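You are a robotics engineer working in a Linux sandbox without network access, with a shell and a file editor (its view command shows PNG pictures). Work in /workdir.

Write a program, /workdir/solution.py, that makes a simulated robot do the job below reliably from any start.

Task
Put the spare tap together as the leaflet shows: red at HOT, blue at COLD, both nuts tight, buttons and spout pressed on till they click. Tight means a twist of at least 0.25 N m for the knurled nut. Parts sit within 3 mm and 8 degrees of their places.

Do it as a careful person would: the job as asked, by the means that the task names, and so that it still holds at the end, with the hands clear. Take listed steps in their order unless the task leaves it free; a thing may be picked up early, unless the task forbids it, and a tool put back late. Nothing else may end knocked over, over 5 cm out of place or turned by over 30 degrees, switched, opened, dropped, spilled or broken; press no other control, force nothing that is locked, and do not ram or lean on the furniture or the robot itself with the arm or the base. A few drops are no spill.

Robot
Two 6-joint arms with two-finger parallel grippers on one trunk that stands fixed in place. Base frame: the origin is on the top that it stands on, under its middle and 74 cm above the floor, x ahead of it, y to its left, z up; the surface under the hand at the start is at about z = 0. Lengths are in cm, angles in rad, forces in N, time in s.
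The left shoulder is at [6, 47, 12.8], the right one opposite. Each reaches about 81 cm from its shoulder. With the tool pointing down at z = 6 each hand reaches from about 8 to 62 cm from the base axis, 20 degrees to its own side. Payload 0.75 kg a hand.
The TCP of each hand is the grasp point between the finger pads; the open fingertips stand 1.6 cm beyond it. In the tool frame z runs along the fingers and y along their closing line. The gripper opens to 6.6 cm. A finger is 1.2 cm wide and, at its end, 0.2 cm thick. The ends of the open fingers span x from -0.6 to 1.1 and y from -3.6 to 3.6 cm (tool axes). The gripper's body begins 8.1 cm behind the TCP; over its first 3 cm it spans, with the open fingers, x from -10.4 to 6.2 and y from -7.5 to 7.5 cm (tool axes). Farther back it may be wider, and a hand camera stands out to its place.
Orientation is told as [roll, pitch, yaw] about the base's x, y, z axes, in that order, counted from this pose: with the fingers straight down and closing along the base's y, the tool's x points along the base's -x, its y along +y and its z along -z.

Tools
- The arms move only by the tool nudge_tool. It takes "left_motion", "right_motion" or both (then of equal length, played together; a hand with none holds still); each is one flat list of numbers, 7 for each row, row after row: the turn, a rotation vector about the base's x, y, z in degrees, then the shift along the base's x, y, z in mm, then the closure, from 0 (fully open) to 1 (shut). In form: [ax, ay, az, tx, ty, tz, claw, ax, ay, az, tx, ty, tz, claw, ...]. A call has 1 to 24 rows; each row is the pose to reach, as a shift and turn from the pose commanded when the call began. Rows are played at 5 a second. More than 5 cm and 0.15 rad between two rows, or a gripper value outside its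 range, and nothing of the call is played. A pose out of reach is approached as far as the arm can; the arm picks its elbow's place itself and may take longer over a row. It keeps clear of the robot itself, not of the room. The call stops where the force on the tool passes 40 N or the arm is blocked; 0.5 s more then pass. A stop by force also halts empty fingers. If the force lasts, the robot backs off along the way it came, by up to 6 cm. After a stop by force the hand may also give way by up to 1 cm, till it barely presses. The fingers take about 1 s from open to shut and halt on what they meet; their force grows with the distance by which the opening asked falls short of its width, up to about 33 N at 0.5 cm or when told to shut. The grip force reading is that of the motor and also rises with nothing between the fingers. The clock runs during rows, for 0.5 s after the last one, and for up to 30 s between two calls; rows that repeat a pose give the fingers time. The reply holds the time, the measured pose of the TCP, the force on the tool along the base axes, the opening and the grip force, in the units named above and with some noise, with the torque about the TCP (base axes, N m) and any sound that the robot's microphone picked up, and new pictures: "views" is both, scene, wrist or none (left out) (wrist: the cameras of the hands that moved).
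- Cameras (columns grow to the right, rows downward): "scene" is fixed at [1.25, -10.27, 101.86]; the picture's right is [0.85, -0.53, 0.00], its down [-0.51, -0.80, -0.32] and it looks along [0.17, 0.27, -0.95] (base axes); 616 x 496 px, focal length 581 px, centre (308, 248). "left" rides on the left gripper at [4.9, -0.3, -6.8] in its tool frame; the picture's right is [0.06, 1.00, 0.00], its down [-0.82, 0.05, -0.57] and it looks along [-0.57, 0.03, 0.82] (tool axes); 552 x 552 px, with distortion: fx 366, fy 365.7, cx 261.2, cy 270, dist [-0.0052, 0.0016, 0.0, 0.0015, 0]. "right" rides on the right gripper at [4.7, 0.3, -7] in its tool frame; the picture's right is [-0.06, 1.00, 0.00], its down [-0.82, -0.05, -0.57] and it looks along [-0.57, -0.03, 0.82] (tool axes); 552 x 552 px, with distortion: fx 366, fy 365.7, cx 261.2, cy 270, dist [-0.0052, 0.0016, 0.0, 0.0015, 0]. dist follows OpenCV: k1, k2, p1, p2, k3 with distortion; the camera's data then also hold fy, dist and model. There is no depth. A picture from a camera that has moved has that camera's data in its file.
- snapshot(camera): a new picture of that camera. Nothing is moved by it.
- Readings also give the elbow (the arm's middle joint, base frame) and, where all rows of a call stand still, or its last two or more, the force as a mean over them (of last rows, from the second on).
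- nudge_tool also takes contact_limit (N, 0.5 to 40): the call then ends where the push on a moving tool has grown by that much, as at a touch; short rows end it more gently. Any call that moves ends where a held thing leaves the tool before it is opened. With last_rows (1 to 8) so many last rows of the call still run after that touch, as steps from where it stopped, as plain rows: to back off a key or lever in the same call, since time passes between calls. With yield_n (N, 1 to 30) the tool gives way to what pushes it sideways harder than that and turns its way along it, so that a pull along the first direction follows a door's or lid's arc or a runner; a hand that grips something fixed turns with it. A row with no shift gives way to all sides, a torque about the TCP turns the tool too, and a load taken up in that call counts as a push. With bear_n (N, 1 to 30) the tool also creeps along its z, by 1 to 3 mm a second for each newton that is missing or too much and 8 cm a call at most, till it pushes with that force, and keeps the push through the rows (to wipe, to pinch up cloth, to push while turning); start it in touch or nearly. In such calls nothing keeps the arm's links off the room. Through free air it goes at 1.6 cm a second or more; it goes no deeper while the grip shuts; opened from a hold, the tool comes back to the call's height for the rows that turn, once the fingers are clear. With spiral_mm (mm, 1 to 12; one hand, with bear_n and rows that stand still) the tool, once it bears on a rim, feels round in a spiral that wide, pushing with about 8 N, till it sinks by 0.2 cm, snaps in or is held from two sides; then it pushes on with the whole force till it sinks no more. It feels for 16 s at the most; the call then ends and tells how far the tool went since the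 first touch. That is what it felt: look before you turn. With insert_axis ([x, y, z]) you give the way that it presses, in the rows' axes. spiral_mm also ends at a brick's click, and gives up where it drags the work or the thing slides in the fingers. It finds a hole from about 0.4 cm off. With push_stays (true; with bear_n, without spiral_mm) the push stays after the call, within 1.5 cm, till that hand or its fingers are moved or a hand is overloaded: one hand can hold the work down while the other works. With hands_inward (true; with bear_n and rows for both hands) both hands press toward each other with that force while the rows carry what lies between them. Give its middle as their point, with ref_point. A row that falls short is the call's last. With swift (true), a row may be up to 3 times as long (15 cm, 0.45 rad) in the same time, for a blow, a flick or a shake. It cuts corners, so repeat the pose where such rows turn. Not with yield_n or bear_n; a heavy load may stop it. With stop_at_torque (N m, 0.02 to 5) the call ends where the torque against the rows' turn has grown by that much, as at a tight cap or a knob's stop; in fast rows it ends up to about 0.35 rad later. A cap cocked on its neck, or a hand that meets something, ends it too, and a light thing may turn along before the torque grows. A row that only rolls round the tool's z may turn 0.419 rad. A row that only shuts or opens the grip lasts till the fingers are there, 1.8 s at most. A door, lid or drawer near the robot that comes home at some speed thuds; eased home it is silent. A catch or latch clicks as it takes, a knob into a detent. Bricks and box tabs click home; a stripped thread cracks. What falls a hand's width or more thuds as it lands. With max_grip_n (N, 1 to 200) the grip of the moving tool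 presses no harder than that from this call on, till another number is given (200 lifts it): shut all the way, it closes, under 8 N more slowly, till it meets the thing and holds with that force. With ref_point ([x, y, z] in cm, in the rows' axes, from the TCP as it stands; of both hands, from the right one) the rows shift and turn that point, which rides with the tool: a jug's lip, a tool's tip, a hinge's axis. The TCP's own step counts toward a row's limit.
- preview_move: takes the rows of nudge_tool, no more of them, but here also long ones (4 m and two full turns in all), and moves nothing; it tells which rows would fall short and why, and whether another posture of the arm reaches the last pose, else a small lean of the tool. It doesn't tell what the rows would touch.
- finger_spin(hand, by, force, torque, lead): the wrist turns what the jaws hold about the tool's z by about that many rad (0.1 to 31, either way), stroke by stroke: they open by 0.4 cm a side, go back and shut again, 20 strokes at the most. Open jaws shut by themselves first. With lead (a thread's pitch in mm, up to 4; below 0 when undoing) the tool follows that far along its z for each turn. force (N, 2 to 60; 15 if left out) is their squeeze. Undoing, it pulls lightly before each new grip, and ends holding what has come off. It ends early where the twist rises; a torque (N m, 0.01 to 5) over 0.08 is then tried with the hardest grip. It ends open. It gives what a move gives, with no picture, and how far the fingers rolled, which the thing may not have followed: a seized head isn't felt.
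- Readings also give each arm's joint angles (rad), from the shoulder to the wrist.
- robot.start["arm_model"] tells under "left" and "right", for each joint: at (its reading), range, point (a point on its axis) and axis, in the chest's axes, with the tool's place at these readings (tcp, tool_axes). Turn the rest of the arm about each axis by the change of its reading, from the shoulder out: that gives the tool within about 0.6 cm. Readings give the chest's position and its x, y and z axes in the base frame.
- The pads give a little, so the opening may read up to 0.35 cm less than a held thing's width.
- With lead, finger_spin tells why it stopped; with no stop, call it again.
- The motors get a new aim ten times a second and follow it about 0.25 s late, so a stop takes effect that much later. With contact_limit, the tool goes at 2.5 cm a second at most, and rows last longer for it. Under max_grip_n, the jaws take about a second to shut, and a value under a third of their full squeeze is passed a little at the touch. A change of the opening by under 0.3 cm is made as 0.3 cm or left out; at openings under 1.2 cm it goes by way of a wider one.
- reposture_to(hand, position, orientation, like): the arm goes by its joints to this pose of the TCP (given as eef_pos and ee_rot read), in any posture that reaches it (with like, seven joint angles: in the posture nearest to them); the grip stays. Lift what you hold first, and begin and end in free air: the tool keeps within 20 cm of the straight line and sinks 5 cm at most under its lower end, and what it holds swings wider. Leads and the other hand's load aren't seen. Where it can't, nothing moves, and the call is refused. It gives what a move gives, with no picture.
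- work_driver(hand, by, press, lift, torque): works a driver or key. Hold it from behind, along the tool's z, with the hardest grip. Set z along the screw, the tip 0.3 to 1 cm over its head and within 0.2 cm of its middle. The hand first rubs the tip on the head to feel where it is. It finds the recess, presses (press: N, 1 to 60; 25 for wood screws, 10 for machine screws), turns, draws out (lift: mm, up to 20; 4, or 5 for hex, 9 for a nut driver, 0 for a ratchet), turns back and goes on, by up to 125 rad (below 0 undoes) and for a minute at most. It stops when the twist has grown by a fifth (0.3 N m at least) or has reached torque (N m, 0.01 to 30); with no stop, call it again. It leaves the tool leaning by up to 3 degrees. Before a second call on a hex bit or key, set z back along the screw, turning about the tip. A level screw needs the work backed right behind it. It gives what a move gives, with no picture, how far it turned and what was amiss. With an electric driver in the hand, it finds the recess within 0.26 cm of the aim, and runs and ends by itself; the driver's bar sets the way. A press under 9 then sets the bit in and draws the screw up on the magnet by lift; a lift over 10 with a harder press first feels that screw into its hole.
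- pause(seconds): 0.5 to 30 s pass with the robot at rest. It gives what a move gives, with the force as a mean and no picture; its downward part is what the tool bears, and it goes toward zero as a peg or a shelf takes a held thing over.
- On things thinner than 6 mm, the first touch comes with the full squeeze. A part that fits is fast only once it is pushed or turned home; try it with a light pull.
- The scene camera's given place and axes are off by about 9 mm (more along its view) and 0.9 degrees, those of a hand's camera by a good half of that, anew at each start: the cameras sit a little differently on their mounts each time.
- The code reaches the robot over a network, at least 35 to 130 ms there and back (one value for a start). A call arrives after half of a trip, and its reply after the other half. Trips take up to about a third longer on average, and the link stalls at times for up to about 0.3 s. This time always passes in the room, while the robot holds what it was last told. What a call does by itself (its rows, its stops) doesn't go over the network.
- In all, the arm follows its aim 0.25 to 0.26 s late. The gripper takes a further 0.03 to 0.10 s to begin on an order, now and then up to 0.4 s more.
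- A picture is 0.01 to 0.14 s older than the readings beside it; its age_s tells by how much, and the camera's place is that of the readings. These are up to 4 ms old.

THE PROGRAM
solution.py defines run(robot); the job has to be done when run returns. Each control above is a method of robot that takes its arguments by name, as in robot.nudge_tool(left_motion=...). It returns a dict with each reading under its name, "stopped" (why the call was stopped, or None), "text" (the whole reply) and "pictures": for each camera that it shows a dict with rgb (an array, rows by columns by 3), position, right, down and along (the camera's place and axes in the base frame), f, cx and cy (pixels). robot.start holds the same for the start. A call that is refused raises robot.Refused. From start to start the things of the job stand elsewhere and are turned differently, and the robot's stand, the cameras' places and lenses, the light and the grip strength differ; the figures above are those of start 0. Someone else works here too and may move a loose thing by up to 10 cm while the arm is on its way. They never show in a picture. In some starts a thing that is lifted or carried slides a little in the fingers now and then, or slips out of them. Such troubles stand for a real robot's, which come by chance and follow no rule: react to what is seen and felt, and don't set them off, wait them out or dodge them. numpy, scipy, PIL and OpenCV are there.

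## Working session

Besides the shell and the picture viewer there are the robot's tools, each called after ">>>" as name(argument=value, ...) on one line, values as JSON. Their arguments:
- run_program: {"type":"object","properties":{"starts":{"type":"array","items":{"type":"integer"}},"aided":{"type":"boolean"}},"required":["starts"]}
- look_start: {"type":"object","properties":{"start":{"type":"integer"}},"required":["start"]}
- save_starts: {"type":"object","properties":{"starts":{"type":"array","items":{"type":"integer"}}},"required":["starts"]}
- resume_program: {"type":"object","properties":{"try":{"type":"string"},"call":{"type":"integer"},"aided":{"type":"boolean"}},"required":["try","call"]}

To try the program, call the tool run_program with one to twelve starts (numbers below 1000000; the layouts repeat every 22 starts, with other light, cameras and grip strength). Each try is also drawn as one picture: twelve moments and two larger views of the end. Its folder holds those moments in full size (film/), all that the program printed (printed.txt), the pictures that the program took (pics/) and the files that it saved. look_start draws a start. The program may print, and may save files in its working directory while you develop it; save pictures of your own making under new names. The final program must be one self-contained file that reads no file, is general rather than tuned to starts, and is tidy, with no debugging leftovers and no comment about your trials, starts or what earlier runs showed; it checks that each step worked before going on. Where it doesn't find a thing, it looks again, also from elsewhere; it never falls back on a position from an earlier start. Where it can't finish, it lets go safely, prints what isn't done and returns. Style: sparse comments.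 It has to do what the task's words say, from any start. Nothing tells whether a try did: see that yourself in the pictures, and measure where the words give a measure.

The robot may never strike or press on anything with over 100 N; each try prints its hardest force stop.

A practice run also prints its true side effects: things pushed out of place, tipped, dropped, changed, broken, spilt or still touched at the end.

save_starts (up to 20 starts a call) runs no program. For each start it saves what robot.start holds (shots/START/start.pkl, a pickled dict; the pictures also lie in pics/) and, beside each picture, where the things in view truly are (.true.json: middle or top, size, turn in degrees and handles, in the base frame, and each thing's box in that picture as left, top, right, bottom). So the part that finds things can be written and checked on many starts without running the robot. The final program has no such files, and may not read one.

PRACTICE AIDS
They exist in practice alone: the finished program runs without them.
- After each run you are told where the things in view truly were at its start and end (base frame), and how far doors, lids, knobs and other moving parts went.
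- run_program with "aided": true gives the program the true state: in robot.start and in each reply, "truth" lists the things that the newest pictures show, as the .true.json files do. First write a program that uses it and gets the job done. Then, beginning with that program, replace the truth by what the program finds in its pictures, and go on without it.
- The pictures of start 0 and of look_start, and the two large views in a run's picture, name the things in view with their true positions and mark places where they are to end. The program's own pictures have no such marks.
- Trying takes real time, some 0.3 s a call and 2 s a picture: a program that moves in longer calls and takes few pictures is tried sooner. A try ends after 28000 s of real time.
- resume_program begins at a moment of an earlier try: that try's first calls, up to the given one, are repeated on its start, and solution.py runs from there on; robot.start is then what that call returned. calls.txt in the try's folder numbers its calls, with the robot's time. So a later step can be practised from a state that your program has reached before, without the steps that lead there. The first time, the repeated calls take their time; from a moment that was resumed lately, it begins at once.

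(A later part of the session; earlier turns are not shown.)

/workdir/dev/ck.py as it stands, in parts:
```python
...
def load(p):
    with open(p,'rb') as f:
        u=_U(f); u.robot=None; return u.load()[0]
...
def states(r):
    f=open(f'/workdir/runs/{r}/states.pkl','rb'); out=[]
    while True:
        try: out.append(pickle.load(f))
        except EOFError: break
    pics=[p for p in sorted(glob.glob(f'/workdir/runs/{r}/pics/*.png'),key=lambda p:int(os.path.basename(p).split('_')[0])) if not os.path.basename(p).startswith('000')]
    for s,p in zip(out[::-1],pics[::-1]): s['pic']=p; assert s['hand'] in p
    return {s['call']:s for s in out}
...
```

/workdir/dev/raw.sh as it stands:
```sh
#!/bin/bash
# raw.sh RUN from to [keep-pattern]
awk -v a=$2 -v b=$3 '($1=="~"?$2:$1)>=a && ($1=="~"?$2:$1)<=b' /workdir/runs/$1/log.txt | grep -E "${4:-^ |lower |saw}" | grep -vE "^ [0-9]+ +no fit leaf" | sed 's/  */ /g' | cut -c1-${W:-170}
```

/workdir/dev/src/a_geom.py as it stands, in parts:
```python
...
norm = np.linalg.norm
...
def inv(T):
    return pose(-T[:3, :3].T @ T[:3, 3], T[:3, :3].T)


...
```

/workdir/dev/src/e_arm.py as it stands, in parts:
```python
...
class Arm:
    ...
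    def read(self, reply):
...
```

```bash
cd /workdir && python dev/cl.py 020_start68 184 240 | cut -c1-200; cat dev/cl.py
```

```text
184 nudg r 21 [ -0.58  -8.51 149.13  -0.83  -0.01   6.65   0.18] -> [39.86, -0.13, 7.56] [ 0.94  0.95  0.55  0.03  1.64 -2.79] [6.6, 9.2, 0.9] 5.39 
185 nudg r 2 [-0.05  0.04 -0.01  0.09  0.13 -3.    0.18] -> [39.87, -0.13, 7.29] [ 0.94  0.95  0.57  0.03  1.62 -2.79] [7.8, 11.8, 1.5] 5.39 
186 nudg r 7 [ 0. -0.  0.  0.  0.  0.  1.] -> [39.86, -0.16, 7.61] [ 0.94  0.95  0.55  0.03  1.65 -2.79] [-7.0, -10.2, -7.9] 3.94 
187 nudg r 24 [   1.83    9.61 -160.43   -0.31   -0.43    4.16    1.  ] -> [39.9, -0.16, 8.05] [ 0.94  0.96  0.52  0.02  1.67 -0.  ] [-1.0, -3.1, -10.0] 3.93 
188 nudg r 23 [   1.86    9.61 -159.85    0.01    0.01   -0.44    1.  ] -> [39.91, -0.13, 8.0] [0.94 0.95 0.54 0.02 1.65 2.8 ] [5.4, 5.9, -3.1] 3.93 
189 nudg r 4 [ 0.   -0.    0.    0.    0.    0.    0.18] -> [39.91, -0.12, 8.06] [0.94 0.95 0.54 0.02 1.65 2.8 ] [-0.8, -0.4, -1.8] 5.42 
190 nudg r 24 [  0.42  -6.94 171.65  -1.4   -0.91 -29.73   0.18] -> [39.71, -0.15, 6.64] [ 0.94  0.96  0.55  0.03  1.64 -0.19] [-3.8, -5.1, -1.7] 5.42 
191 nudg r 21 [  3.17  -3.04 149.01  -0.36   0.07  -4.42   0.18] -> [39.78, -0.26, 5.93] [ 0.94  0.98  0.55  0.03  1.64 -2.75] [-7.0, -8.4, -0.6] 5.58 
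192 nudg r 3 [ 0.81 -0.62  1.18  1.25  1.68 15.41  0.18] -> [39.8, -0.25, 5.94] [ 0.93  0.99  0.52  0.03  1.66 -2.75] [6.2, 10.6, 1.5] 5.58 
193 nudg r 3 [ 0.49 -0.39  0.79  0.44  0.57 10.53  0.18] -> [39.82, -0.27, 6.0] [ 0.93  1.01  0.49  0.03  1.68 -2.76] [-7.8, -8.5, -16.9] 5.59 
194 nudg r 3 [ 0.77 -0.36  0.62 -0.08  0.98 12.41  0.18] -> [40.01, 0.18, 8.81] [ 0.94  1.03  0.36  0.03  1.76 -2.84] [1.1, 0.8, 1.0] 5.36 stopped in row 3 (right hand): the held thing left the tool; 
195 nudg r 11 [ 9.13 -6.66 -0.23 -1.87 -2.39 92.06  0.18] -> [39.97, 0.11, 15.92] [ 0.94  0.79  0.59  0.03  1.6  -2.84] [4.6, 6.6, 0.6] 5.36 
196 repo r 1 [0 0 0 0 0 0 0] -> [39.98, 0.09, 16.19] [ 0.94  0.78  0.59  0.03  1.6  -2.86] [0.6, 0.8, -3.8] 5.36 
197 nudg r 4 [-10.04   7.45  -3.51  -2.8   -6.   -63.41   0.18] -> [39.49, -0.61, 12.23] [ 0.94  1.    0.29  0.03  1.86 -2.81] [1.4, 1.4, 0.0] 5.36 
198 nudg r 1 [ 0.   -0.    0.    0.    0.    0.    0.18] -> [39.48, -0.63, 12.17] [ 0.94  1.    0.29  0.03  1.86 -2.81] [-0.3, 1.6, 1.0] 5.36 
199 nudg r 7 [ -1.39   1.11  -0.83   2.42   3.71 -57.2    0.18] -> [39.7, -0.25, 6.78] [ 0.94  1.    0.48  0.03  1.7  -2.79] [-6.1, -9.3, -1.2] 5.36 
200 nudg r 3 [ 1.01 -1.04 -0.09  2.26  1.66 17.85  0.18] -> [39.85, -0.24, 7.41] [ 0.94  1.    0.46  0.02  1.71 -2.79] [5.2, 6.0, 1.5] 5.36 
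201 nudg r 2 [ 1.17 -0.44 -0.03  1.47  3.97  1.    0.18] -> [40.04, 0.16, 7.8] [ 0.94  1.    0.44  0.03  1.7  -2.79] [-3.2, -3.2, -0.7] 5.36 
202 nudg r 4 [ -2.93   1.75   1.    -2.57  -5.42 -22.88   0.18] -> [39.82, -0.22, 6.51] [ 0.94  1.03  0.44  0.02  1.72 -2.8 ] [-3.7, -4.4, 0.6] 5.36 
203 nudg r 3 [ 1.05 -0.81 -1.13  1.62  2.17 13.5   0.18] -> [39.95, -0.19, 7.03] [ 0.94  1.03  0.41  0.02  1.74 -2.79] [-1.9, -3.2, -0.8] 5.36 
204 nudg r 2 [ 0.41 -0.07 -0.04 -0.19  0.87  4.08  0.18] -> [40.02, 0.05, 7.91] [ 0.94  1.04  0.35  0.02  1.76 -2.79] [-4.2, -7.6, -0.9] 5.36 
205 nudg r 4 [ -2.19   1.64   0.96  -2.58  -3.52 -20.34   0.18] -> [39.81, -0.22, 6.43] [ 0.94  1.06  0.38  0.02  1.76 -2.8 ] [4.7, 6.1, 10.9] 5.36 
206 nudg r 2 [ 0.34 -0.31 -0.99  0.45  0.59  5.9   0.18] -> [39.79, -0.24, 6.45] [ 0.94  1.06  0.36  0.02  1.77 -2.79] [-4.3, -5.2, -0.7] 5.36 
207 nudg r 2 [ 0.67 -0.5   0.02  0.84  1.12  8.19  0.18] -> [39.92, -0.12, 7.27] [ 0.94  1.1   0.26  0.02  1.83 -2.79] [-2.8, -3.4, 0.0] 5.36 
208 nudg r 2 [ 1.25 -0.9   0.86  2.17  2.94  7.71  0.18] -> [40.09, 0.12, 7.36] [ 0.94  1.11  0.25  0.02  1.82 -2.79] [-0.5, -1.8, -0.3] 5.36 
209 nudg r 7 [0. 0. 0. 0. 0. 0. 1.] -> [40.14, 0.04, 7.4] [ 0.93  1.11  0.24  0.02  1.82 -2.79] [-1.3, -3.5, 0.3] 3.89 
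210 nudg r 24 [  -2.75    2.83 -161.01   -0.25   -0.32    8.25    1.  ] -> [39.87, -0.18, 7.33] [0.94 1.06 0.33 0.02 1.79 0.  ] [-1.8, -3.6, 0.3] 3.89 
211 nudg r 24 [  -4.68    1.41 -160.24   -0.79   -1.08  -24.85    1.  ] -> [39.81, -0.15, 6.91] [0.94 1.12 0.23 0.03 1.84 0.87] [-2.6, -4.6, -0.2] 3.91 stopped in row 10 (right hand): the torque grew 
212 nudg r 1 [ 1.52 -1.1  -0.03  1.04  1.81 17.42  1.  ] -> [39.9, -0.03, 7.27] [0.94 1.13 0.21 0.03 1.85 0.87] [0.7, 1.5, -4.6] 3.91 
213 nudg r 2 [-0.05 -0.   -1.43  0.    0.    0.    1.  ] -> [39.9, -0.03, 7.27] [0.94 1.13 0.21 0.03 1.85 0.88] [0.7, 0.5, -6.5] 3.91 
214 nudg r 2 [-0.05 -0.   -1.43  0.    0.    0.    1.  ] -> [39.9, -0.03, 7.27] [0.94 1.12 0.22 0.03 1.84 0.91] [0.4, -0.7, -7.1] 3.91 
215 nudg r 2 [-0.05 -0.   -1.43  0.    0.    0.    1.  ] -> [39.9, -0.03, 7.27] [0.94 1.13 0.21 0.03 1.85 0.93] [-0.4, -1.3, -5.3] 3.91 
216 nudg r 2 [-0.05 -0.   -1.43  0.    0.    0.    1.  ] -> [39.9, -0.03, 7.27] [0.94 1.11 0.23 0.03 1.84 0.95] [1.6, 1.4, -6.6] 3.91 
217 nudg r 2 [-0.05 -0.   -1.43  0.    0.    0.    1.  ] -> [39.88, -0.05, 7.27] [0.94 1.1  0.27 0.03 1.82 0.98] [-0.5, -2.1, -9.4] 3.91 
218 nudg r 17 [  -1.22    0.84 -109.61    2.31    3.21   16.91    1.  ] -> [39.93, -0.0, 8.39] [0.94 1.08 0.26 0.01 1.83 1.61] [-0.6, -2.0, -9.1] 3.84 
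219 nudg r 4 [ 0.   -0.   -0.    0.    0.    0.    0.27] -> [40.01, 0.09, 8.95] [0.94 1.08 0.25 0.   1.83 1.62] [0.9, 0.0, -1.1] 4.81 
220 nudg r 12 [ 9.66 -6.84 -0.74 -3.83  0.57 94.47  0.27] -> [40.03, 0.36, 18.47] [0.95 0.8  0.48 0.   1.67 1.64] [6.8, 9.3, 3.3] 4.81 
221 repo r 1 [0 0 0 0 0 0 0] -> [40.02, 0.41, 18.94] [0.95 0.8  0.46 0.   1.67 1.64] [6.8, 9.5, 3.1] 4.81 
222 nudg r 24 [-16.01 -23.46 169.29   0.46  -3.04 -65.25   0.18] -> [39.8, -0.12, 14.43] [ 0.94  0.97  0.27  0.02  1.84 -1.36] [-2.7, -3.7, -0.1] 5.41 
223 nudg r 12 [ -2.8   -1.86  82.07  -2.38  -4.67 -20.8    0.18] -> [39.53, -0.66, 12.38] [ 0.93  1.03  0.24  0.03  1.89 -2.8 ] [-1.5, -1.9, 1.2] 5.41 
224 nudg r 1 [-0.   -0.    0.    0.    0.    0.    0.18] -> [39.54, -0.66, 12.38] [ 0.93  1.03  0.24  0.03  1.89 -2.8 ] [-2.4, -1.9, -0.3] 5.41 
225 nudg r 8 [ -0.21   0.27  -1.26   4.41   6.45 -52.08   0.18] -> [39.98, -0.1, 6.99] [ 0.93  0.99  0.5   0.03  1.67 -2.79] [-6.4, -9.4, -0.7] 5.41 
226 nudg r 2 [ 0.67 -0.35  0.87  0.44  1.37  9.69  0.18] -> [40.06, 0.01, 7.33] [ 0.93  0.99  0.47  0.03  1.69 -2.79] [4.3, 4.0, 1.9] 5.41 
227 nudg r 2 [ 0.    0.05  0.08 -0.48 -0.41  3.61  0.18] -> [40.04, -0.05, 7.48] [ 0.93  0.99  0.47  0.03  1.69 -2.79] [-5.4, -5.7, -2.0] 5.41 
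228 nudg r 2 [-0.02  0.17  0.02 -0.61 -0.06  0.01  0.18] -> [39.98, -0.01, 7.76] [ 0.93  0.99  0.46  0.03  1.7  -2.79] [-4.6, -6.3, -1.8] 5.41 
229 nudg r 3 [ -1.5    1.11   0.01  -1.14  -1.54 -17.18   0.18] -> [39.82, -0.07, 6.82] [ 0.93  1.01  0.46  0.04  1.71 -2.8 ] [1.1, 1.2, 1.6] 5.41 
230 nudg r 3 [ 0.66 -0.86 -0.85  2.22  1.3  10.17  0.18] -> [40.03, -0.05, 7.68] [ 0.93  1.02  0.41  0.03  1.73 -2.79] [-5.8, -7.5, -1.3] 5.41 
231 nudg r 2 [-0.07  0.56  1.06 -1.77 -0.02 -2.74  0.18] -> [39.82, -0.11, 6.52] [ 0.93  1.02  0.44  0.04  1.71 -2.8 ] [-2.5, -4.0, -0.8] 5.41 
232 nudg r 2 [ 0.32 -0.74 -0.93  1.85  0.17  8.27  0.18] -> [40.08, 0.07, 8.26] [ 0.93  1.04  0.35  0.03  1.76 -2.79] [-2.2, -2.9, 0.1] 5.41 
233 nudg r 2 [-0.2   0.15  0.82 -0.33 -0.44 -2.42  0.18] -> [40.06, 0.07, 8.05] [ 0.93  1.04  0.35  0.03  1.77 -2.79] [-1.5, -1.7, 1.0] 5.41 
234 nudg r 2 [-0.18  0.14 -0.   -0.31 -0.41 -1.79  0.18] -> [39.95, -0.08, 6.54] [ 0.93  1.05  0.39  0.03  1.74 -2.8 ] [3.8, 5.9, 0.8] 5.41 
235 nudg r 7 [0. 0. 0. 0. 0. 0. 1.] -> [39.96, -0.09, 6.54] [ 0.93  1.05  0.39  0.03  1.74 -2.8 ] [1.1, 0.1, 0.6] 3.94 
236 nudg r 24 [  -4.31    2.49 -160.95    0.1     0.15   -1.9     1.  ] -> [39.93, -0.11, 6.51] [0.93 1.04 0.41 0.03 1.73 0.  ] [-2.0, -4.6, -1.4] 3.93 
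237 nudg r 24 [  -5.9     0.93 -160.35   -0.28   -0.38  -18.73    1.  ] -> [39.37, 2.47, 6.77] [0.96 1.04 0.4  0.05 1.65 2.27] [1.2, 4.2, -0.9] 0.61 stopped in row 21 (right hand): the force on the to
238 nudg r 4 [-0.   -0.    0.    0.    0.    0.    0.76] -> [39.51, 2.27, 7.21] [0.96 1.1  0.26 0.05 1.74 2.28] [-3.4, -2.3, -0.6] 1.62 
239 nudg r 14 [  8.36  -5.84  -0.71  -1.18  -8.46 107.78   0.76] -> [39.48, 2.11, 7.46] [0.95 1.09 0.28 0.05 1.74 2.28] [3.2, 6.1, 0.3] 1.63 
240 nudg r 24 [  1.49 -10.62 170.44   2.78 -14.71  51.71   0.18] -> [39.52, 1.58, 8.63] [0.94 1.06 0.29 0.08 1.75 1.49] [2.4, 4.2, -1.8] 5.42 
import pickle,sys,numpy as np
np.set_printoptions(precision=2,suppress=True,linewidth=200)
f=open(f'/workdir/runs/{sys.argv[1]}/calls.pkl','rb'); C=[]
while True:
    try: C.append(pickle.load(f))
    except EOFError: break
for i,(name,kw,o) in enumerate(C):
    if int(sys.argv[2])<=i<=int(sys.argv[3]): 
        h=kw.get('hand') or ('left' if 'left_motion' in kw else 'right'); m=np.array(kw.get(h+'_motion',[0]*7))
        print(i,name[:4],h[0],len(m)//7,m[-7:],'->',o[h+'_eef_pos'],np.array(o[h+'_joint angles'])[[0,1,3,4,5,6]],o[h+'_force'],o[h+'_finger_gap'],o['stopped'] or '')
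```

```bash
cd /workdir && cat dev/jl.py; python dev/jl.py 020_start68 176 212 | cut -c1-200; dev/raw.sh 020_start68 176 212 | cut -c1-200 | head -60
```

```text
import pickle,sys,numpy as np,glob,os
sys.path.insert(0,'/workdir/dev')
src=''.join(open(f'/workdir/dev/src/{f}').read() for f in ('a_geom.py','d_kin.py')); exec(src)
np.set_printoptions(precision=1,suppress=True,linewidth=220)
def calls(r):
    f=open(f'/workdir/runs/{r}/calls.pkl','rb'); out=[]
    while True:
        try: out.append(pickle.load(f))
        except EOFError: return out
def series(r):
    C=calls(r); st=C[0][2]; ch={h:Chain(st,h) for h in('left','right')}; cmd={}; out=[]
    told=lambda o,h: pose(o[h+'_eef_pos'],Rotation.from_euler('xyz',o[h+'_ee_rot']).as_matrix()@DOWN)
    q={h:ch[h].joints(told(st,h)) for h in ch}
    for i,(name,kw,o) in enumerate(C[1:],1):
        h=kw.get('hand') or ('left' if 'left_motion' in kw else 'right' if 'right_motion' in kw else None)
        if h is None: continue
        before=cmd.get(h)
        if name=='reposture_to': cmd[h]=pose(kw['position'],Rotation.from_euler('xyz',kw['orientation']).as_matrix()@DOWN)
        elif name=='nudge_tool' and h in cmd:
            r_=np.array(kw[h+'_motion'][-7:]); cmd[h]=pose(cmd[h][:3,3]+r_[3:6]/10,rot(rad(r_[:3]))@cmd[h][:3,:3])
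        if o['stopped'] or 'out of reach' in o['text']: cmd.pop(h,None)
        qn=ch[h].joints(told(o,h))
        if h in cmd and before is not None:
            out.append(dict(i=i,h=h,q=qn,dq=qn-q[h],aim=ch[h].joints(cmd[h]),daim=ch[h].joints(cmd[h])-ch[h].joints(before),F=np.array(o[h+'_force']),rows=len(kw.get(h+'_motion',[]))//7,ch=ch[h],t=o['t'],gap=o[h+'_finger_gap']))
        q[h]=qn
    return out
if __name__=='__main__':
    for s in series(sys.argv[1]):
        if int(sys.argv[2])<=s['i']<=int(sys.argv[3]): print(s['i'],s['h'][0],s['rows'],'daim',s['daim']*1e3,'dq',s['dq']*1e3,'lag',(s['q']-s['aim'])*1e3,'F',s['F'])
176 r 2 daim [-0.  -0.   6.3  4.7 -3.9 -0. ] dq [-0.1  2.7 -4.5  4.5  2.4 -1.4] lag [-1.  20.1 -7.7 -3.5  8.   0.5] F [1.1 1.9 1.5]
177 r 2 daim [-0.  -0.   2.7  0.  -1.1  8.2] dq [-0.3  0.3  0.3  4.5 -0.1  3.3] lag [ -1.3  20.4 -10.2   1.    9.   -4.5] F [-1.6 -1.5  1.6]
178 r 2 daim [ 0.  -0.   4.1 -3.2 -1.7 -0. ] dq [  0.2  -2.8  21.9  -2.1 -13.1   1.3] lag [-1.1 17.6  7.6  2.1 -2.4 -3.1] F [3.6 4.4 1.9]
179 r 7 daim [0. 0. 0. 0. 0. 0.] dq [-0.6  5.6 -8.1  0.7  4.5 -0.4] lag [-1.7 23.1 -0.5  2.8  2.1 -3.5] F [-0.5  0.4  1. ]
180 r 23 daim [   0.    -0.     1.7   -0.    -2.2 2800.7] dq [   0.7  -12.    24.9   -3.2  -17.5 2798.9] lag [ -1.   11.1  22.7  -0.5 -13.2  -5.4] F [ 7.5 10.3  7.2]
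181 r 24 daim [  -0.    24.7    0.3    0.    -3.9 2798.9] dq [  -0.9   20.5  -34.4    1.8   23.  2797. ] lag [ -1.9   6.9 -12.    1.3  13.7  -7.3] F [ 3.9  2.2 13.1]
182 r 4 daim [0. 0. 0. 0. 0. 0.] dq [ -1.9   1.1  15.7  -0.6 -15.    4.5] lag [-3.7  7.9  3.7  0.8 -1.3 -2.8] F [-4.8 -7.9  0.5]
183 r 24 daim [    2.2   -72.9    40.9    -5.1   -26.5 -3000.8] dq [    3.8   -30.8    44.9    -6.1   -26.  -2989.6] lag [-2.2 50.1  7.7 -0.3 -0.7  8.4] F [7.2 9.8 0.5]
184 r 21 daim [    2.6   -29.6    35.     -4.4   -22.2 -2604.8] dq [    2.6   -32.3    37.4    -3.5   -25.2 -2609.3] lag [-2.2 47.4 10.1  0.7 -3.7  3.9] F [6.6 9.2 0.9]
185 r 2 daim [ 0. -0. 10. -0. -9. -0.] dq [-0.1 -0.9 10.8 -0.  -9.9 -0.4] lag [-2.3 46.5 10.8  0.6 -4.5  3.5] F [ 7.8 11.8  1.5]
186 r 7 daim [ 0.  0.  0.  0. -0. -0.] dq [  0.1   5.6 -21.6  -0.8  19.5  -2.4] lag [ -2.2  52.1 -10.7  -0.2  15.    1.1] F [ -7.  -10.2  -7.9]
187 r 24 daim [   0.    -0.   -14.    -0.    14.1 2805.6] dq [   0.1    3.4  -21.4   -1.9   16.7 2792.5] lag [ -2.   55.5 -18.1  -2.1  17.6 -12. ] F [ -1.   -3.1 -10. ]
188 r 23 daim [  -0.    -1.8    4.9    0.    -3.8 2795.1] dq [   0.2   -5.9   13.2   -0.2  -11.6 2802.9] lag [-1.8 51.3 -9.8 -2.3  9.9 -4.3] F [ 5.4  5.9 -3.1]
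189 r 4 daim [ 0.  0.  0.  0.  0. -0.] dq [-0.1 -2.4  2.6  0.7 -2.1 -0.1] lag [-1.9 49.  -7.2 -1.7  7.8 -4.4] F [-0.8 -0.4 -1.8]
190 r 24 daim [    0.     49.4     3.7     2.9    -4.3 -2999.5] dq [    0.3    17.6    13.7     6.2   -10.  -2990.5] lag [-1.6 17.1  2.7  1.6  2.1  4.6] F [-3.8 -5.1 -1.7]
191 r 21 daim [   -0.      6.      3.2     1.7    -3.8 -2601.9] dq [   -1.5    12.7    -0.7    -1.7    -1.1 -2562.8] lag [-3.1 23.8 -1.2 -1.8  4.8 43.7] F [-7.  -8.4 -0.6]
192 r 3 daim [  0.    0.  -51.5  -0.   34.3 -19.5] dq [ -0.5  11.4 -22.4   1.   16.   -0. ] lag [ -3.6  35.2  27.9  -0.8 -13.5  63.2] F [ 6.2 10.6  1.5]
193 r 3 daim [  0.    0.  -35.2  -0.   24.7 -13. ] dq [ -0.3  20.8 -42.3  -0.5  31.5  -6.6] lag [-3.9 56.  20.8 -1.3 -6.7 69.7] F [ -7.8  -8.5 -16.9]
197 r 4 daim [  -0.   295.2 -368.3   -5.2  289.4   68.1] dq [   0.8  211.1 -279.6   -2.2  241.1   50.7] lag [  0.2 -38.7 110.6   2.  -55.3  -7.6] F [1.4 1.4 0. ]
198 r 1 daim [ 0.  0.  0.  0.  0. -0.] dq [ 0.   1.5 -1.  -0.3  1.6 -0. ] lag [  0.3 -37.2 109.6   1.7 -53.6  -7.6] F [-0.3  1.6  1. ]
199 r 7 daim [   0.   -43.9  282.5    0.1 -208.     9.1] dq [   0.6    5.9  171.6   -0.  -149.5   15.2] lag [ 0.8 12.5 -1.3  1.7  4.9 -1.6] F [-6.1 -9.3 -1.2]
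200 r 3 daim [  0.   -0.  -60.2  -4.1  35.2   1.9] dq [ -0.4   2.7 -26.7  -4.6  17.1  -0.5] lag [  0.4  15.3  32.3   1.2 -13.3  -3.9] F [5.2 6.  1.5]
201 r 2 daim [ -0.   -0.   -3.    5.9 -18.1   1.1] dq [ -0.1  -5.3  -3.    4.5 -17.9   5.3] lag [  0.3  10.   32.3  -0.2 -13.1   0.3] F [-3.2 -3.2 -0.7]
202 r 4 daim [  0.   39.3  -0.   -5.7  20.4 -17.8] dq [  0.2  29.1 -13.2  -2.8  24.6 -12. ] lag [ 0.5 -0.2 19.1  2.7 -8.9  6. ] F [-3.7 -4.4  0.6]
203 r 3 daim [ -0.   -0.  -45.8   0.   22.3  20.3] dq [  0.2   6.6 -30.7  -4.9  18.3   6.9] lag [  0.7   6.4  34.2  -2.2 -12.9  -7.3] F [-1.9 -3.2 -0.8]
204 r 2 daim [ -0.   -0.  -13.8   3.4   7.2   1.5] dq [ -0.4  12.2 -54.    5.6  27.    4.4] lag [ 0.3 18.6 -6.  -0.1  6.8 -4.4] F [-4.2 -7.6 -0.9]
205 r 4 daim [  0.   35.2  -0.   -0.   13.  -16.4] dq [ 0.4 10.1 30.8 -0.9 -9.7 -7.4] lag [  0.7  -6.5  24.8  -0.9 -15.8   4.5] F [ 4.7  6.1 10.9]
206 r 2 daim [ -0.   -0.  -20.2   0.   11.7  17.6] dq [ -0.2   9.2 -18.8   0.8  13.5   6.2] lag [  0.6   2.7  26.2  -0.1 -14.1  -6.9] F [-4.3 -5.2 -0.7]
207 r 2 daim [  0.   -0.  -28.1   0.   13.5  -0. ] dq [ -0.6  29.1 -86.    0.3  47.2   5.9] lag [ -0.   31.9 -31.7   0.1  19.6  -1. ] F [-2.8 -3.4  0. ]
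208 r 2 daim [  0.   -0.  -26.5   0.   -0.  -15. ] dq [ -0.1   6.1 -15.6   0.5  -5.5  -8.9] lag [ -0.1  37.9 -20.7   0.6  14.2   5.1] F [-0.5 -1.8 -0.3]
209 r 7 daim [ 0.  0.  0.  0.  0. -0.] dq [ -1.5 -10.   18.7  -0.1  -8.6  -1.7] lag [-1.6 27.9 -2.   0.5  5.6  3.3] F [-1.3 -3.5  0.3]
210 r 24 daim [  -0.   -27.2   26.     0.   -10.7 2811.1] dq [   1.8  -33.9   69.9   -1.   -25.3 2795.3] lag [  0.2  21.2  41.9  -0.5  -9.1 -12.5] F [-1.8 -3.6  0.3]
 179 nut grip 3.93 [-0.03 9.98 6.85]
 180 turned 0.01 0.05 [-0.07 9.99 6.81] [ 7.5 10.3 7.2] 3.89
 181 turned 2.80 0.04 [0.01 9.98 6.64] [ 3.9 2.2 13.1] 3.89
 186 nut grip 3.94 [-0.07 9.93 7.36]
 187 turned -0.00 0.06 [-0.08 9.97 7.81] [ -1. -3.1 -10. ] 3.93
 188 turned 2.80 0.06 [-0.01 9.99 7.76] [ 5.4 5.9 -3.1] 3.93
 194 TEXT nudge_tool ['stopped in row 3 (right hand): the held thing left the tool; the commanded pose is now the measured one']
 194 TROUBLE the arm was stopped
~ 198 saw deck q 0.94 n 137 chi 1 d 19 [ 0.42 0.16 0.18 0.03 -0. 0.09]
~ 198 saw red cartridge q 0.82 n 37 chi 1 d 12 [-0.24 0.12 0.08 -0.22 0.03 -0.22]
~ 198 saw nut q 0.86 n 95 chi 6 d 13 [ 0.36 -0.6 -0.55 -0.09 -0.1 0.27]
~ 198 saw cartridge stand q 0.76 n 41 chi 0 d 25 [-0. 0.14 0.02 0.01 0.01 0.07]
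~ 198 saw nut q 0.96 n 35 chi 0 d 31 [ 0.51 0.2 0.22 -0.09 0.08 -0.2 ]
~ 198 saw handle q 0.97 n 36 chi 0 d 36 [-0.13 -0.27 0.09 0.07 0.07 -0.07]
~ 198 saw flange q 0.97 n 41 chi 1 d 45 [0.06 0.2 0.32 0.11 0.19 0.59]
 209 nut grip 3.89 [ 0.18 10.13 7.14]
 210 turned 0.00 0.05 [-0.13 9.95 7.08] [-1.8 -3.6 0.3] 3.89
 211 TEXT nudge_tool ['stopped in row 10 (right hand): the torque grew by the amount asked; the commanded pose is now the measured one']
 212 turned 0.87 -0.03 [-0.09 10.12 7.01] [ 0.7 1.5 -4.6] 3.91
```

```bash
cd /workdir && cat dev/src/h_plan.py; diff dev/src_019/i_job.py dev/src/i_job.py | sed -n 1,200p | grep -n -A40 "def stroke" | head -60; sed -n '/def stroke/,/def tighten/p' dev/src_019/i_job.py
```

```text
# ---------------------------------------------------------------- planning

# Height of each part's foot when it is home, and when it first meets what is already on the deck.
LEVEL = {RED_CARTRIDGE: 4.5, BLUE_CARTRIDGE: 4.5, NUT: 5.5, COVER: 4.0, HANDLE: 7.73,
         RED_BUTTON: 10.0, BLUE_BUTTON: 10.0, FLANGE: 4.0, SPOUT: 5.3}
ENTRY = {RED_CARTRIDGE: 6.25, BLUE_CARTRIDGE: 6.25, NUT: 10.75, COVER: 10.75, HANDLE: 10.75,
         RED_BUTTON: 10.75, BLUE_BUTTON: 10.75, FLANGE: 7.7, SPOUT: 7.7}
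SEATED = {RED_BUTTON: 0.5, BLUE_BUTTON: 0.5, SPOUT: 1.2}  # how high a push fit may stand before it is pressed


class Grip:
    """A pose of the tool in a part's frame. The fingers close along the part's y, turned by the yaw."""

    def __init__(self, point, width, yaw, lean, cost, spare=1.5):
        self.T = pose(point) @ turn(EZ, yaw) @ pose(R=DOWN) @ turn(EY, lean) @ pose(-PINCH)
        self.width, self.lean, self.cost = width, lean, cost
        self.opening = min(width + spare, FULL_GAP)


def grips_of(kind):
    leans = (0, -8, 8, -16, 16, -26, 26)
    if kind is SPOUT:
        grips = [Grip((-0.8, 0, 8.2), 4.04, yaw, lean, 0.03 * abs(lean)) for yaw in (0, 180) for lean in (*leans, -38, 38)]
        grips += [Grip((0, 0, 4.6), 4.04, yaw, lean, 0) for yaw in (90, 270) for lean in (-90, 90)]
        return grips + [Grip((0, 0, 9.6), 4.38, yaw, lean, 1 + (lean > 0), 0.7) for yaw in (90, 270) for lean in (-60, -52, 40, 52)]
    height, width = {NUT: (0.8, 3.9), COVER: (1.9, 5.2), HANDLE: (1.3, 4.4), FLANGE: (0.72, 5.4),
                     RED_BUTTON: (0.78, 2.0), BLUE_BUTTON: (0.78, 2.0)}.get(kind, (4.0, 0.76))
    return [Grip((0, 0, height), width, yaw, lean, (lean / 14) ** 2 + (lean != 0))
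            for yaw in range(0, 360, 90 if kind.symmetry else 30) for lean in leans]


GRIPS = {kind: grips_of(kind) for kind in LEVEL}


class Planner:
    """Chooses the arm and the grip for a part, and a stop on the table where no one grip serves at both ends."""

    def __init__(self, mover, thing, shunned=()):
        self.arms, self.thing, self.kind = mover.arms, thing, thing.kind
        self.obstacles, self.shunned = mover.world.obstacles([thing]), shunned
        self.known, self.clouds = {}, {}

    def strain(self, arm, T, grip, rise=0.0, leeway=0.0):
        """What it costs to have the tool at T and to get there; infinite where it cannot be done."""
        key = (arm, grip.opening, rise, *np.round(T[:3].ravel(), 2) + 0.0)
            self.known[key] = self._strain(arm, T, grip, rise, leeway)

    def _strain(self, arm, T, grip, rise, leeway):
        if T[2, 2] > -0.2:
            return np.inf
        slack = arm.slack(T)
        if slack >= -0.35 * leeway:
            way = [T, shifted(T, EZ * rise)] if rise else [T, arm.eased(backed(T, 2)), arm.eased(backed(T, 4.5))]
            slack = min(slack, arm.slack(way[-1]))
        if slack < -0.35 * leeway:
            return np.inf
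        if grip.opening not in self.clouds:
            self.clouds[grip.opening] = hand_points(grip.opening)[:-len(PALM)]
        room = np.inf
        for W in way:
            fingers, palm = apply(W, self.clouds[grip.opening]), apply(W, PALM)
            room = min(room, clearance(fingers, self.obstacles), clearance(palm, self.obstacles) - 0.7, palm[:, 2].min() - 0.7)
            if room < 0.12 - 3 * leeway or fingers[:, 2].min() < 0.1 - 3 * leeway:
                return np.inf
        shunned = sum(a is arm and distance(T, S) < 1.5 and angle(T, S) < 12 for a, S in self.shunned)
        return 3 * np.exp(-slack / 0.12) + 5 * np.exp(-room / 0.3) + 0.1 * abs(arm.solve(T)[5]) + 6 * shunned

    def holds(self, O, options):
        """Those (cost, arm, grip, ...) that also work with the part at O, the cheapest first."""
        costed = [(cost + self.strain(arm, O @ grip.T, grip), arm, grip, *rest) for cost, arm, grip, *rest in options]
        return sorted((o for o in costed if o[0] < np.inf), key=lambda o: o[0])

    def puts(self, goal, options):
        out, rise = [], ENTRY[self.kind] - LEVEL[self.kind] + 1.2
        for cost, arm, grip in options:
            more, end = min(((self.strain(arm, G @ grip.T, grip, rise), G) for G in self.kind.variants(goal)), key=lambda o: o[0])
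            if more < np.inf:
                out.append((cost + more, arm, grip, end))
        return out

    def spots(self, count=7):
        """Free places on the table, those in reach of both arms first."""
        size = self.kind.model.radius if self.kind is SPOUT else self.kind.size
        grid = np.array([(x, y, 0.8) for x in np.arange(9, 48, 1.5) for y in np.arange(-36, 37, 1.5)])
        room = np.min([model.clearance(apply(into, grid), 14) for model, into, _ in self.obstacles], 0) - size
        reach = np.max([norm((grid - arm.chain.shoulder)[:, :2], axis=1) for arm in self.arms], 0)
        merit = np.where(room > 1.5, np.minimum(room, 4.5) - 0.4 * np.maximum(reach - 51, 0), -np.inf)
        chosen = []
        while len(chosen) < count and merit.max() > -np.inf:
            chosen.append(grid[merit.argmax()] * [1, 1, 0])
            merit[norm(grid - chosen[-1], axis=1) < size + 2] = -np.inf
        return chosen

    def stops(self):
        kind = self.kind
        lying = [kind.resting(R) for R in SIDES] if kind is SPOUT else [kind.resting(np.eye(4))]
        for rank, spot in enumerate(self.spots()):
            for rest, yaw in itertools.product(lying, range(0, 90 if kind in CARTRIDGES else kind.symmetry or 1, 15)):
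                yield rank, pose(spot) @ turn(EZ, yaw) @ rest

    def plan(self, goal, aside=False):
        """The next move as (arm, grip, the part's pose at its end, whether that is the goal), or None."""
        every = [(grip.cost, arm, grip) for arm in self.arms for grip in GRIPS[self.kind]]
        picks = self.holds(self.thing.pose(), every)
        puts = self.puts(goal, every)
        best = min(((cost, (arm, grip, end, True)) for cost, arm, grip, end in self.puts(goal, [] if aside else picks)),
                   key=lambda o: o[0], default=(np.inf, None))
        for rank, stop in self.stops() if picks and (puts or aside) else ():
            detour = 5 + 0.3 * rank
            if detour + picks[0][0] + min((p[0] for p in puts), default=0) >= best[0]:
                break
            onward = min([o[0] for o in self.holds(stop, puts)] + [12 if aside else np.inf])
            for S in self.kind.variants(stop) if onward < np.inf else ():
                for cost, arm, grip in self.holds(S, picks)[:1]:
                    best = min(best, (detour + cost + onward, (arm, grip, S, False)), key=lambda o: o[0])
        note("plan", self.kind.name, self.thing.middle(), len(picks), len(puts), "cost %.1f" % best[0], best[1] and (best[1][0].hand, best[1][1].lean, best[1][2][:3, 3], best[1][3]))  #D
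        return best[1]

    def as_held(self, arm):
        grip = copy.copy(arm.grip)
        grip.T = inv(self.thing.local)
        return grip

    def carry(self, arm, goal):
        """Where to take a part that is already held, as (its pose there, whether that is the goal)."""
        grip = self.as_held(arm)
        for _, _, _, end in self.puts(goal, [(0, arm, grip)]) if goal is not None else ():
            return end, True
        stops = [(rank, S) for rank, stop in self.stops() for S in self.kind.variants(stop)]
        for lean in (0, 15, -15, 30, -30, 45, -45, 70, -70):  # a part that has swung far is left to drop flat
            options = [(rank, pose(S[:3, 3] * [1, 1, 0]) @ self.kind.resting(pose(R=S[:3, :3]) @ turn(grip.T[:3, 1], lean)) if lean else S)
                       for rank, S in stops]
            cost, end = min(((rank + self.strain(arm, S @ grip.T, grip), S) for rank, S in options),
                            key=lambda o: o[0], default=(np.inf, None))
            if cost < np.inf:
                return end, False
        raise Trouble("there is no place to put the " + self.kind.name)
    def stroke(self, arm):
        """Turn the gripped nut as far as the wrist goes. Returns the most twist that it bore, if it met a stop."""
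        while arm.q[5] < arm.chain.high[5] - 0.3:
            by = min(arm.chain.high[5] - 0.15 - arm.q[5], 2.8)
            goal = arm.solve(shifted(arm.pose(), -0.03 * by * EZ))
            goal[[0, 3, 5]] = arm.q[[0, 3, 5]] + [0, 0, by]
            try:
                arm.follow([goal], stop_at_torque=0.17)
            except Trouble:
                if "torque" not in str(arm.reply["stopped"]):
                    raise
            note("turned", "%.2f" % arm.q[5], arm.twist, (inv(self.deck.pose()) @ arm.pose())[:3, 3], arm.force, arm.gap)  #D
            if arm.reply["stopped"] or arm.twist > 0.17:
                borne = self.wring(arm)
                if borne > 0.17:
                    return borne
        return 0.0

    def tighten(self, nut, side):
```

```bash
cd /workdir && cat dev/ck.py && cat > dev/t20.py <<'EOF'
import sys,glob,re,os
exec(open('/workdir/dev/ck.py').read())
for run in sorted(glob.glob('/workdir/runs/0[12][7890]_start*')):
    r=os.path.basename(run)
    if r[:3] not in ('018','019','020'): continue
    L=open(run+'/log.txt').read().splitlines()
    grips=[(int(l.split()[0]),l) for l in L if ' nut grip ' in l]
    if not grips: continue
    S=states(r)
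    print(r, type(S), list(S[grips[0][0]].keys()) if isinstance(S[grips[0][0]],dict) else type(S[grips[0][0]])); print(S[grips[0][0]]); break
EOF
python dev/t20.py | cut -c1-600 | head -40; cat dev/src/../hooks.py | head -80
```

```text
import sys,os,runpy,types,pickle,glob
os.makedirs('/tmp/ckw',exist_ok=True); os.chdir('/tmp/ckw')
M=types.ModuleType('solution'); sys.modules['solution']=M; exec(open('/workdir/solution.py').read(),M.__dict__); globals().update({k:v for k,v in M.__dict__.items() if not k.startswith('__')})
def load(p):
    with open(p,'rb') as f:
        u=_U(f); u.robot=None; return u.load()[0]
def cks(r): return sorted(glob.glob(f'/workdir/runs/{r}/ck/*.pkl'),key=lambda p:int(os.path.basename(p)[:-4]))
import json
def states(r):
    f=open(f'/workdir/runs/{r}/states.pkl','rb'); out=[]
    while True:
        try: out.append(pickle.load(f))
        except EOFError: break
    pics=[p for p in sorted(glob.glob(f'/workdir/runs/{r}/pics/*.png'),key=lambda p:int(os.path.basename(p).split('_')[0])) if not os.path.basename(p).startswith('000')]
    for s,p in zip(out[::-1],pics[::-1]): s['pic']=p; assert s['hand'] in p
    return {s['call']:s for s in out}
KIND={k.name:k for k in _kinds()}
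def view_of(s):
    p=json.load(open(s['pic'][:-3]+'json')); p['rgb']=cv2.imread(s['pic'])[...,::-1]; v=View(p,s['balance'])
    v.blocked=v.mask(finger_model(s['gap']),inv(s['mount']),3).astype(np.float32); return v
def draw(v,items,text=''):
    im=np.ascontiguousarray((255*(np.clip(v.rgb[...,::-1],0,255)/255.)**.7).astype('uint8'))
    for m,T,c in items:
        for p in Outline(v,m,T,(),1).uv: cv2.circle(im,(int(round(p[0])),int(round(p[1]))),1,c,-1)
    im=im[::-1,::-1].copy(); cv2.putText(im,text,(4,18),0,.6,(0,255,255),2); return im
sys.path.insert(0,'/workdir/dev'); from mont import mont

import time as _time, pickle as _pickle, os as _os
np.set_printoptions(linewidth=250, suppress=True, precision=2)
_LOG = open("log.txt", "w"); _ST = open("states.pkl", "wb"); _N = [0, 0]
def note(*a, level=1):
    print("" if level == 1 else "~", "%d" % _N[0], *a, file=_LOG, flush=True)
def show(world, view, arm):
    im = np.ascontiguousarray((255 * (np.clip(view.rgb[..., ::-1], 0, 255) / 255.) ** .7).astype("uint8"))
    bodies = world.bodies(arm)
    for k, (m, T) in enumerate(bodies):
        if view.inside(view.project(apply(T, m.corners)), -20).any():
            o = Outline(view, m, T, bodies[:k] + bodies[k + 1:], 1)
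            for p in o.uv: im[int(round(p[1])), int(round(p[0]))] = (0, 255, 0) if world.things[k].seen_in is view else (255, 0, 255)
    _pickle.dump(dict(call=_N[0], hand=arm.hand, gap=arm.gap, mount=arm.mount, balance=arm.balance, camera=arm.camera(), truth=arm.reply.get("truth"), things=[(t.kind.name, T, t.seen_in is view, type(t.parent).__name__) for t, (m, T) in zip(world.things, bodies)]), _ST); _ST.flush()
    im = im[::-1, ::-1].copy(); cv2.putText(im, "%d %s" % (_N[0], arm.hand[0]), (4, 18), 0, .6, (0, 255, 255), 2)
    _os.makedirs("an", exist_ok=True); cv2.imwrite("an/%04d.jpg" % _N[0], im, [1, 88])
class Recorder:
    def __init__(self, robot):
        self.r, self.start, self.Refused = robot, robot.start, robot.Refused
        self.f = open("calls.pkl", "wb"); self.dump("start", {}, robot.start)
    def dump(self, name, kw, o):
        o = dict(o); o["pictures"] = {k: {a: b for a, b in p.items() if a != "rgb"} for k, p in o.get("pictures", {}).items()}
        _pickle.dump((name, kw, o), self.f); self.f.flush()
    def __getattr__(self, name):
        def call(**kw):
            _N[0] += 1
            try: o = getattr(self.r, name)(**kw)
            except self.Refused as e: note("REFUSED", name, e); raise
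            self.dump(name, kw, o)
            extra = [l for l in o["text"].split("\n") if not l.startswith(("t:", "left_", "right_", "chest ", "stops so far", "left joints allow", "right joints allow"))]
            if extra and name != "snapshot": note("TEXT", name, extra)
            return o
        return call
class _P(_pickle.Pickler):
    def persistent_id(self, o):
        if isinstance(o, Recorder): return ("robot",)
        if isinstance(o, Kind): return ("kind", o.name)
        if isinstance(o, Model): return ("model", next(k.name for k in _kinds() if k.model is o))
        if isinstance(o, View) and o is not self.keep: return ("none",)
class _U(_pickle.Unpickler):
    def persistent_load(self, p):
        if p[0] == "robot": return self.robot
        if p[0] == "none": return None
        k = next(k for k in _kinds() if k.name == p[1]); return k if p[0] == "kind" else k.model
    def find_class(self, m, n):
        return globals()[n] if n in globals() and not m.startswith(("numpy", "builtins", "scipy", "copyreg")) else super().find_class(m, n)
def _kinds(): return [v for v in globals().values() if isinstance(v, Kind)]
def checkpoint(job, tag):
    import sys, types
    name = Kind.__module__
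    if name not in sys.modules or not hasattr(sys.modules[name], "Kind"):
        sys.modules.setdefault(name, types.ModuleType(name)).__dict__.update({k: v for k, v in globals().items() if isinstance(v, type)})
    replies = [a.reply for a in job.arms]; view = job.last_view
    for a in job.arms: a.reply = {k: v for k, v in a.reply.items() if k != "pictures"}
    import copy
    job.last_view = copy.copy(view); job.last_view.rgb = job.last_view.maps = job.last_view.looks = job.last_view.yellow = job.last_view.red = job.last_view.light = None
    _os.makedirs("ck", exist_ok=True)
    with open("ck/%d.pkl" % _N[0], "wb") as f:
        p = _P(f); p.keep = job.last_view; p.dump((job, tag, _N[0]))
    job.last_view = view
    for a, r in zip(job.arms, replies): a.reply = r
    note("CHECKPOINT", tag)
def restore(robot):
    if robot.start["t"] < 1: return None, None
    with open(open("/workdir/dev/CK").read().strip(), "rb") as f:
        u = _U(f); u.robot = robot; job, tag, _N[0] = u.load()
    return job, tag
def truth(reply, *names):
    return [(t["name"], t["centre"], t["yaw"], t["tilt"]) for t in reply.get("truth", []) if any(n in t["name"] for n in names)]Traceback (most recent call last):
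  File "/workdir/dev/t20.py", line 10, in <module>
    print(r, type(S), list(S[grips[0][0]].keys()) if isinstance(S[grips[0][0]],dict) else type(S[grips[0][0]])); print(S[grips[0][0]]); break
                                                                ~^^^^^^^^^^^^^
KeyError: 182
```

```bash
cd /workdir && cat > dev/t20.py <<'EOF'
import sys,glob,re,os
exec(open('/workdir/dev/ck.py').read())
def calls(r):
    f=open(f'/workdir/runs/{r}/calls.pkl','rb'); out=[]
    while True:
        try: out.append(pickle.load(f))
        except EOFError: return out
for run in sorted(glob.glob('/workdir/runs/0*_start*')):
    r=os.path.basename(run)
    if r[:3] not in sys.argv[1:]: continue
    L=open(run+'/log.txt').read().splitlines()
    grips=[int(l.split()[0]) for l in L if ' nut grip ' in l]
    if not grips: continue
    S=states(r); C=calls(r); groups={}
    for g in grips: groups.setdefault(max(k for k in S if k<g),[]).append(g)
    for k,gs in groups.items():
        s=S[k]; h=s['hand']; T=s['camera']@inv(s['mount'])
        end=min([c for c in S if c>gs[-1]]+[len(C)-1])
        tr=[l for l in L if 'TROUBLE' in l and k<int(l.split()[0])<=end]
        q2=[C[g][2][h+'_joint angles'][3] for g in gs]
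        zs=[float(l.split('[')[1].strip(']').split()[2]) for l in L if ' nut grip ' in l and int(l.split()[0]) in gs]
        print(r,k,h[0],'reach %.1f'%norm((T[:3,3]-[6,47*(1 if h=='left' else -1),0])[:2]),'lean %.1f'%np.degrees(np.arccos(-T[2,2])),'q2',np.round(q2,2),'z',np.round(zs,2),'calls',end-k,'TROUBLE' if tr else '')
EOF
python dev/t20.py 019 020 | sort -k5 -n | cut -c1-170
```

```text
020_start72 169 l reach 36.5 lean 0.2 q2 [1.93 1.94 1.92 1.94] z [7.09 7.02 6.94 6.91] calls 47 
020_start74 269 r reach 39.3 lean 0.2 q2 [1.82 1.84 1.81 1.84] z [7.06 7.02 7.01 6.8 ] calls 53 
020_start76 286 r reach 39.9 lean 0.3 q2 [1.77 1.8  1.78 1.8 ] z [7.13 7.16 7.   6.94] calls 63 TROUBLE
019_start54 279 r reach 40.1 lean 0.2 q2 [1.78 1.8  1.78 1.82] z [7.26 7.04 6.95 6.94] calls 63 
020_start76 349 r reach 40.1 lean 0.2 q2 [1.78] z [7.08] calls 19 
020_start66 178 l reach 42.7 lean 0.8 q2 [1.66 1.66 1.68 1.65] z [7.19 7.06 6.95 6.92] calls 70 TROUBLE
020_start66 248 l reach 42.8 lean 0.1 q2 [1.64] z [7.24] calls 17 TROUBLE
020_start66 265 l reach 42.8 lean 0.3 q2 [1.66] z [7.26] calls 11 TROUBLE
019_start62 316 r reach 42.9 lean 0.5 q2 [1.63 1.65 1.64 1.65] z [7.13 7.15 6.8  6.93] calls 47 
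020_start66 276 l reach 42.9 lean 0.2 q2 [1.66] z [7.1] calls 27 
019_start49 209 l reach 43.2 lean 0.1 q2 [1.64 1.67 1.63 1.66] z [7.18 7.08 6.99 6.86] calls 61 
020_start71 166 l reach 43.2 lean 0.2 q2 [1.63 1.65 1.62 1.67] z [7.15 7.14 7.   6.87] calls 59 
019_start58 154 l reach 43.3 lean 0.2 q2 [1.64 1.67 1.63 1.67] z [7.2  7.02 6.98 6.96] calls 63 
019_start61 281 r reach 43.6 lean 0.4 q2 [1.59 1.63 1.61 1.65] z [7.19 7.11 6.95 6.82] calls 59 
019_start53 326 l reach 43.7 lean 0.2 q2 [1.63 1.62 1.64 1.66] z [7.22 7.08 7.02 6.96] calls 62 
020_start53 164 l reach 43.7 lean 0.3 q2 [1.61 1.63 1.62 1.63] z [7.2  7.12 6.94 6.91] calls 56 
020_start75 166 l reach 43.8 lean 0.1 q2 [1.62 1.67 1.62 1.67] z [7.13 7.14 7.   7.01] calls 79 
019_start65 308 r reach 44.0 lean 0.3 q2 [1.6  1.61 1.59 1.62] z [7.   7.07 6.91 6.93] calls 46 
019_start64 163 l reach 44.2 lean 0.2 q2 [1.6  1.62 1.6  1.64] z [7.13 7.06 7.05 6.86] calls 71 
019_start65 214 l reach 44.2 lean 0.0 q2 [1.59 1.57 1.6  1.59] z [7.23 7.1  7.09 6.81] calls 51 
020_start73 144 l reach 44.2 lean 0.3 q2 [1.6  1.6  1.61 1.59] z [7.14 7.09 7.02 6.86] calls 58 
020_start73 250 r reach 44.6 lean 0.3 q2 [1.58 1.6  1.57 1.59] z [7.   7.14 6.99 6.96] calls 61 
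019_start60 299 r reach 46.0 lean 0.6 q2 [1.48 1.51 1.49 1.56] z [7.24 7.1  6.97 6.88] calls 61 
019_start59 213 l reach 46.4 lean 0.2 q2 [1.47 1.49 1.48 1.49] z [7.15 7.09 7.06 6.93] calls 48 
020_start70 166 l reach 46.5 lean 0.2 q2 [1.46 1.45 1.48 1.48] z [7.19 6.99 6.91 6.8 ] calls 61 
019_start48 178 l reach 46.7 lean 0.4 q2 [1.46 1.49 1.46 1.48] z [7.13 7.14 7.   7.  ] calls 52 
019_start63 229 l reach 46.9 lean 0.1 q2 [1.44 1.46 1.42 1.46] z [7.26 7.04 6.99 6.97] calls 45 
019_start48 275 r reach 47.1 lean 0.3 q2 [1.42 1.44 1.42 1.44] z [7.25 7.15 6.92 6.93] calls 54 
020_start70 269 r reach 47.1 lean 0.9 q2 [1.43 1.47 1.43 1.47] z [7.18 7.14 7.01 6.94] calls 70 
019_start54 184 l reach 48.4 lean 0.3 q2 [1.36 1.38 1.37 1.39] z [7.12 7.23 6.99 6.96] calls 51 
020_start76 184 l reach 48.5 lean 0.0 q2 [1.35 1.39 1.36 1.38] z [7.37 7.1  6.92 6.83] calls 62 
020_start69 238 l reach 49.8 lean 0.1 q2 [1.27 1.3  1.27 1.31] z [7.06 7.16 7.05 6.92] calls 71 
020_start67 187 l reach 50.2 lean 0.2 q2 [1.26 1.24 1.27 1.23] z [7.09 7.18 6.94 6.88] calls 52 
020_start67 281 r reach 50.3 lean 0.2 q2 [1.25 1.28 1.24 1.31] z [7.13 7.16 7.01 6.92] calls 79 
020_start69 349 r reach 50.3 lean 0.2 q2 [1.26 1.32 1.25 1.29] z [7.28 7.04 6.97 6.84] calls 60 
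019_start58 255 r reach 50.8 lean 0.6 q2 [1.22 1.18 1.23 1.22] z [7.11 7.15 6.95 6.92] calls 48 
019_start61 183 l reach 50.8 lean 0.1 q2 [1.19 1.17 1.2  1.18] z [7.09 7.15 6.97 6.9 ] calls 49 
019_start62 208 l reach 50.9 lean 0.3 q2 [1.18 1.22 1.2  1.26] z [6.96 7.11 7.07 6.84] calls 65 
020_start66 348 r reach 51.0 lean 0.2 q2 [1.19 1.22 1.18 1.22] z [7.25 7.15 6.92 6.89] calls 52 
020_start71 272 r reach 51.2 lean 0.2 q2 [1.18 1.22 1.19 1.23] z [7.27 7.08 6.88 6.95] calls 68 
019_start49 309 r reach 51.3 lean 0.7 q2 [1.17 1.2  1.17 1.23] z [7.23 7.06 6.99 6.88] calls 60 
020_start72 264 r reach 52.6 lean 0.3 q2 [1.11 1.16 1.1  1.18] z [7.05 7.05 6.86 7.04] calls 70 
019_start63 318 r reach 54.0 lean 0.3 q2 [0.99 1.05 0.99 1.05] z [7.3  7.16 7.01 6.85] calls 64 
019_start60 170 l reach 54.1 lean 0.3 q2 [0.96 0.98 0.93 1.01] z [7.27 7.18 7.32 6.81] calls 77 
019_start59 308 r reach 54.6 lean 0.5 q2 [0.92 0.98 0.95 1.  ] z [7.08 7.14 7.16 6.99] calls 53 
020_start74 164 r reach 54.9 lean 0.2 q2 [0.91 0.92 0.9  0.95] z [7.11 7.12 6.98 6.83] calls 62 
020_start68 300 r reach 57.1 lean 0.9 q2 [0.25] z [6.21] calls 15 TROUBLE
020_start68 224 r reach 57.2 lean 0.4 q2 [0.39] z [6.29] calls 21 TROUBLE
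020_start68 267 r reach 57.2 lean 0.6 q2 [0.22] z [6.95] calls 16 TROUBLE
020_start68 283 r reach 57.2 lean 0.2 q2 [0.2] z [6.24] calls 17 TROUBLE
020_start75 404 l reach 57.2 lean 0.1 q2 [0.31] z [7.08] calls 16 TROUBLE
020_start53 313 l reach 57.3 lean 1.0 q2 [0.4  0.55 0.49] z [7.45 7.06 7.21] calls 81 
020_start68 168 r reach 57.3 lean 0.3 q2 [0.47 0.55] z [6.85 7.36] calls 30 TROUBLE
020_start68 198 r reach 57.3 lean 0.4 q2 [0.24] z [7.14] calls 26 TROUBLE
020_start68 245 r reach 57.3 lean 0.2 q2 [0.44] z [7.59] calls 22 TROUBLE
020_start75 390 l reach 57.3 lean 1.9 q2 [0.49] z [7.44] calls 14 TROUBLE
020_start75 453 l reach 57.3 lean 0.7 q2 [0.43] z [6.63] calls 15 TROUBLE
020_start75 331 l reach 57.4 lean 1.8 q2 [0.53 0.45] z [7.12 6.96] calls 33 TROUBLE
020_start75 420 l reach 57.4 lean 0.3 q2 [0.22] z [7.1] calls 16 TROUBLE
020_start75 436 l reach 57.4 lean 0.9 q2 [0.23] z [7.02] calls 17 TROUBLE
020_start53 276 l reach 57.5 lean 0.3 q2 [0.44 0.52 0.5 ] z [6.89 7.37 7.34] calls 37 TROUBLE
020_start75 291 l reach 57.5 lean 0.0 q2 [0.37 0.52 0.49] z [7.18 7.09 7.27] calls 40 TROUBLE
020_start75 364 l reach 57.5 lean 0.4 q2 [0.46] z [6.72] calls 26 TROUBLE
019_start53 477 l reach 57.7 lean 3.1 q2 [0.66] z [7.17] calls 14 
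019_start53 441 l reach 57.8 lean 3.3 q2 [0.68 0.71 0.68] z [7.13 6.94 7.01] calls 36 TROUBLE
019_start64 290 r reach 58.0 lean 5.1 q2 [0.68 0.76 0.71 0.78] z [6.52 7.22 6.96 6.91] calls 64 
```

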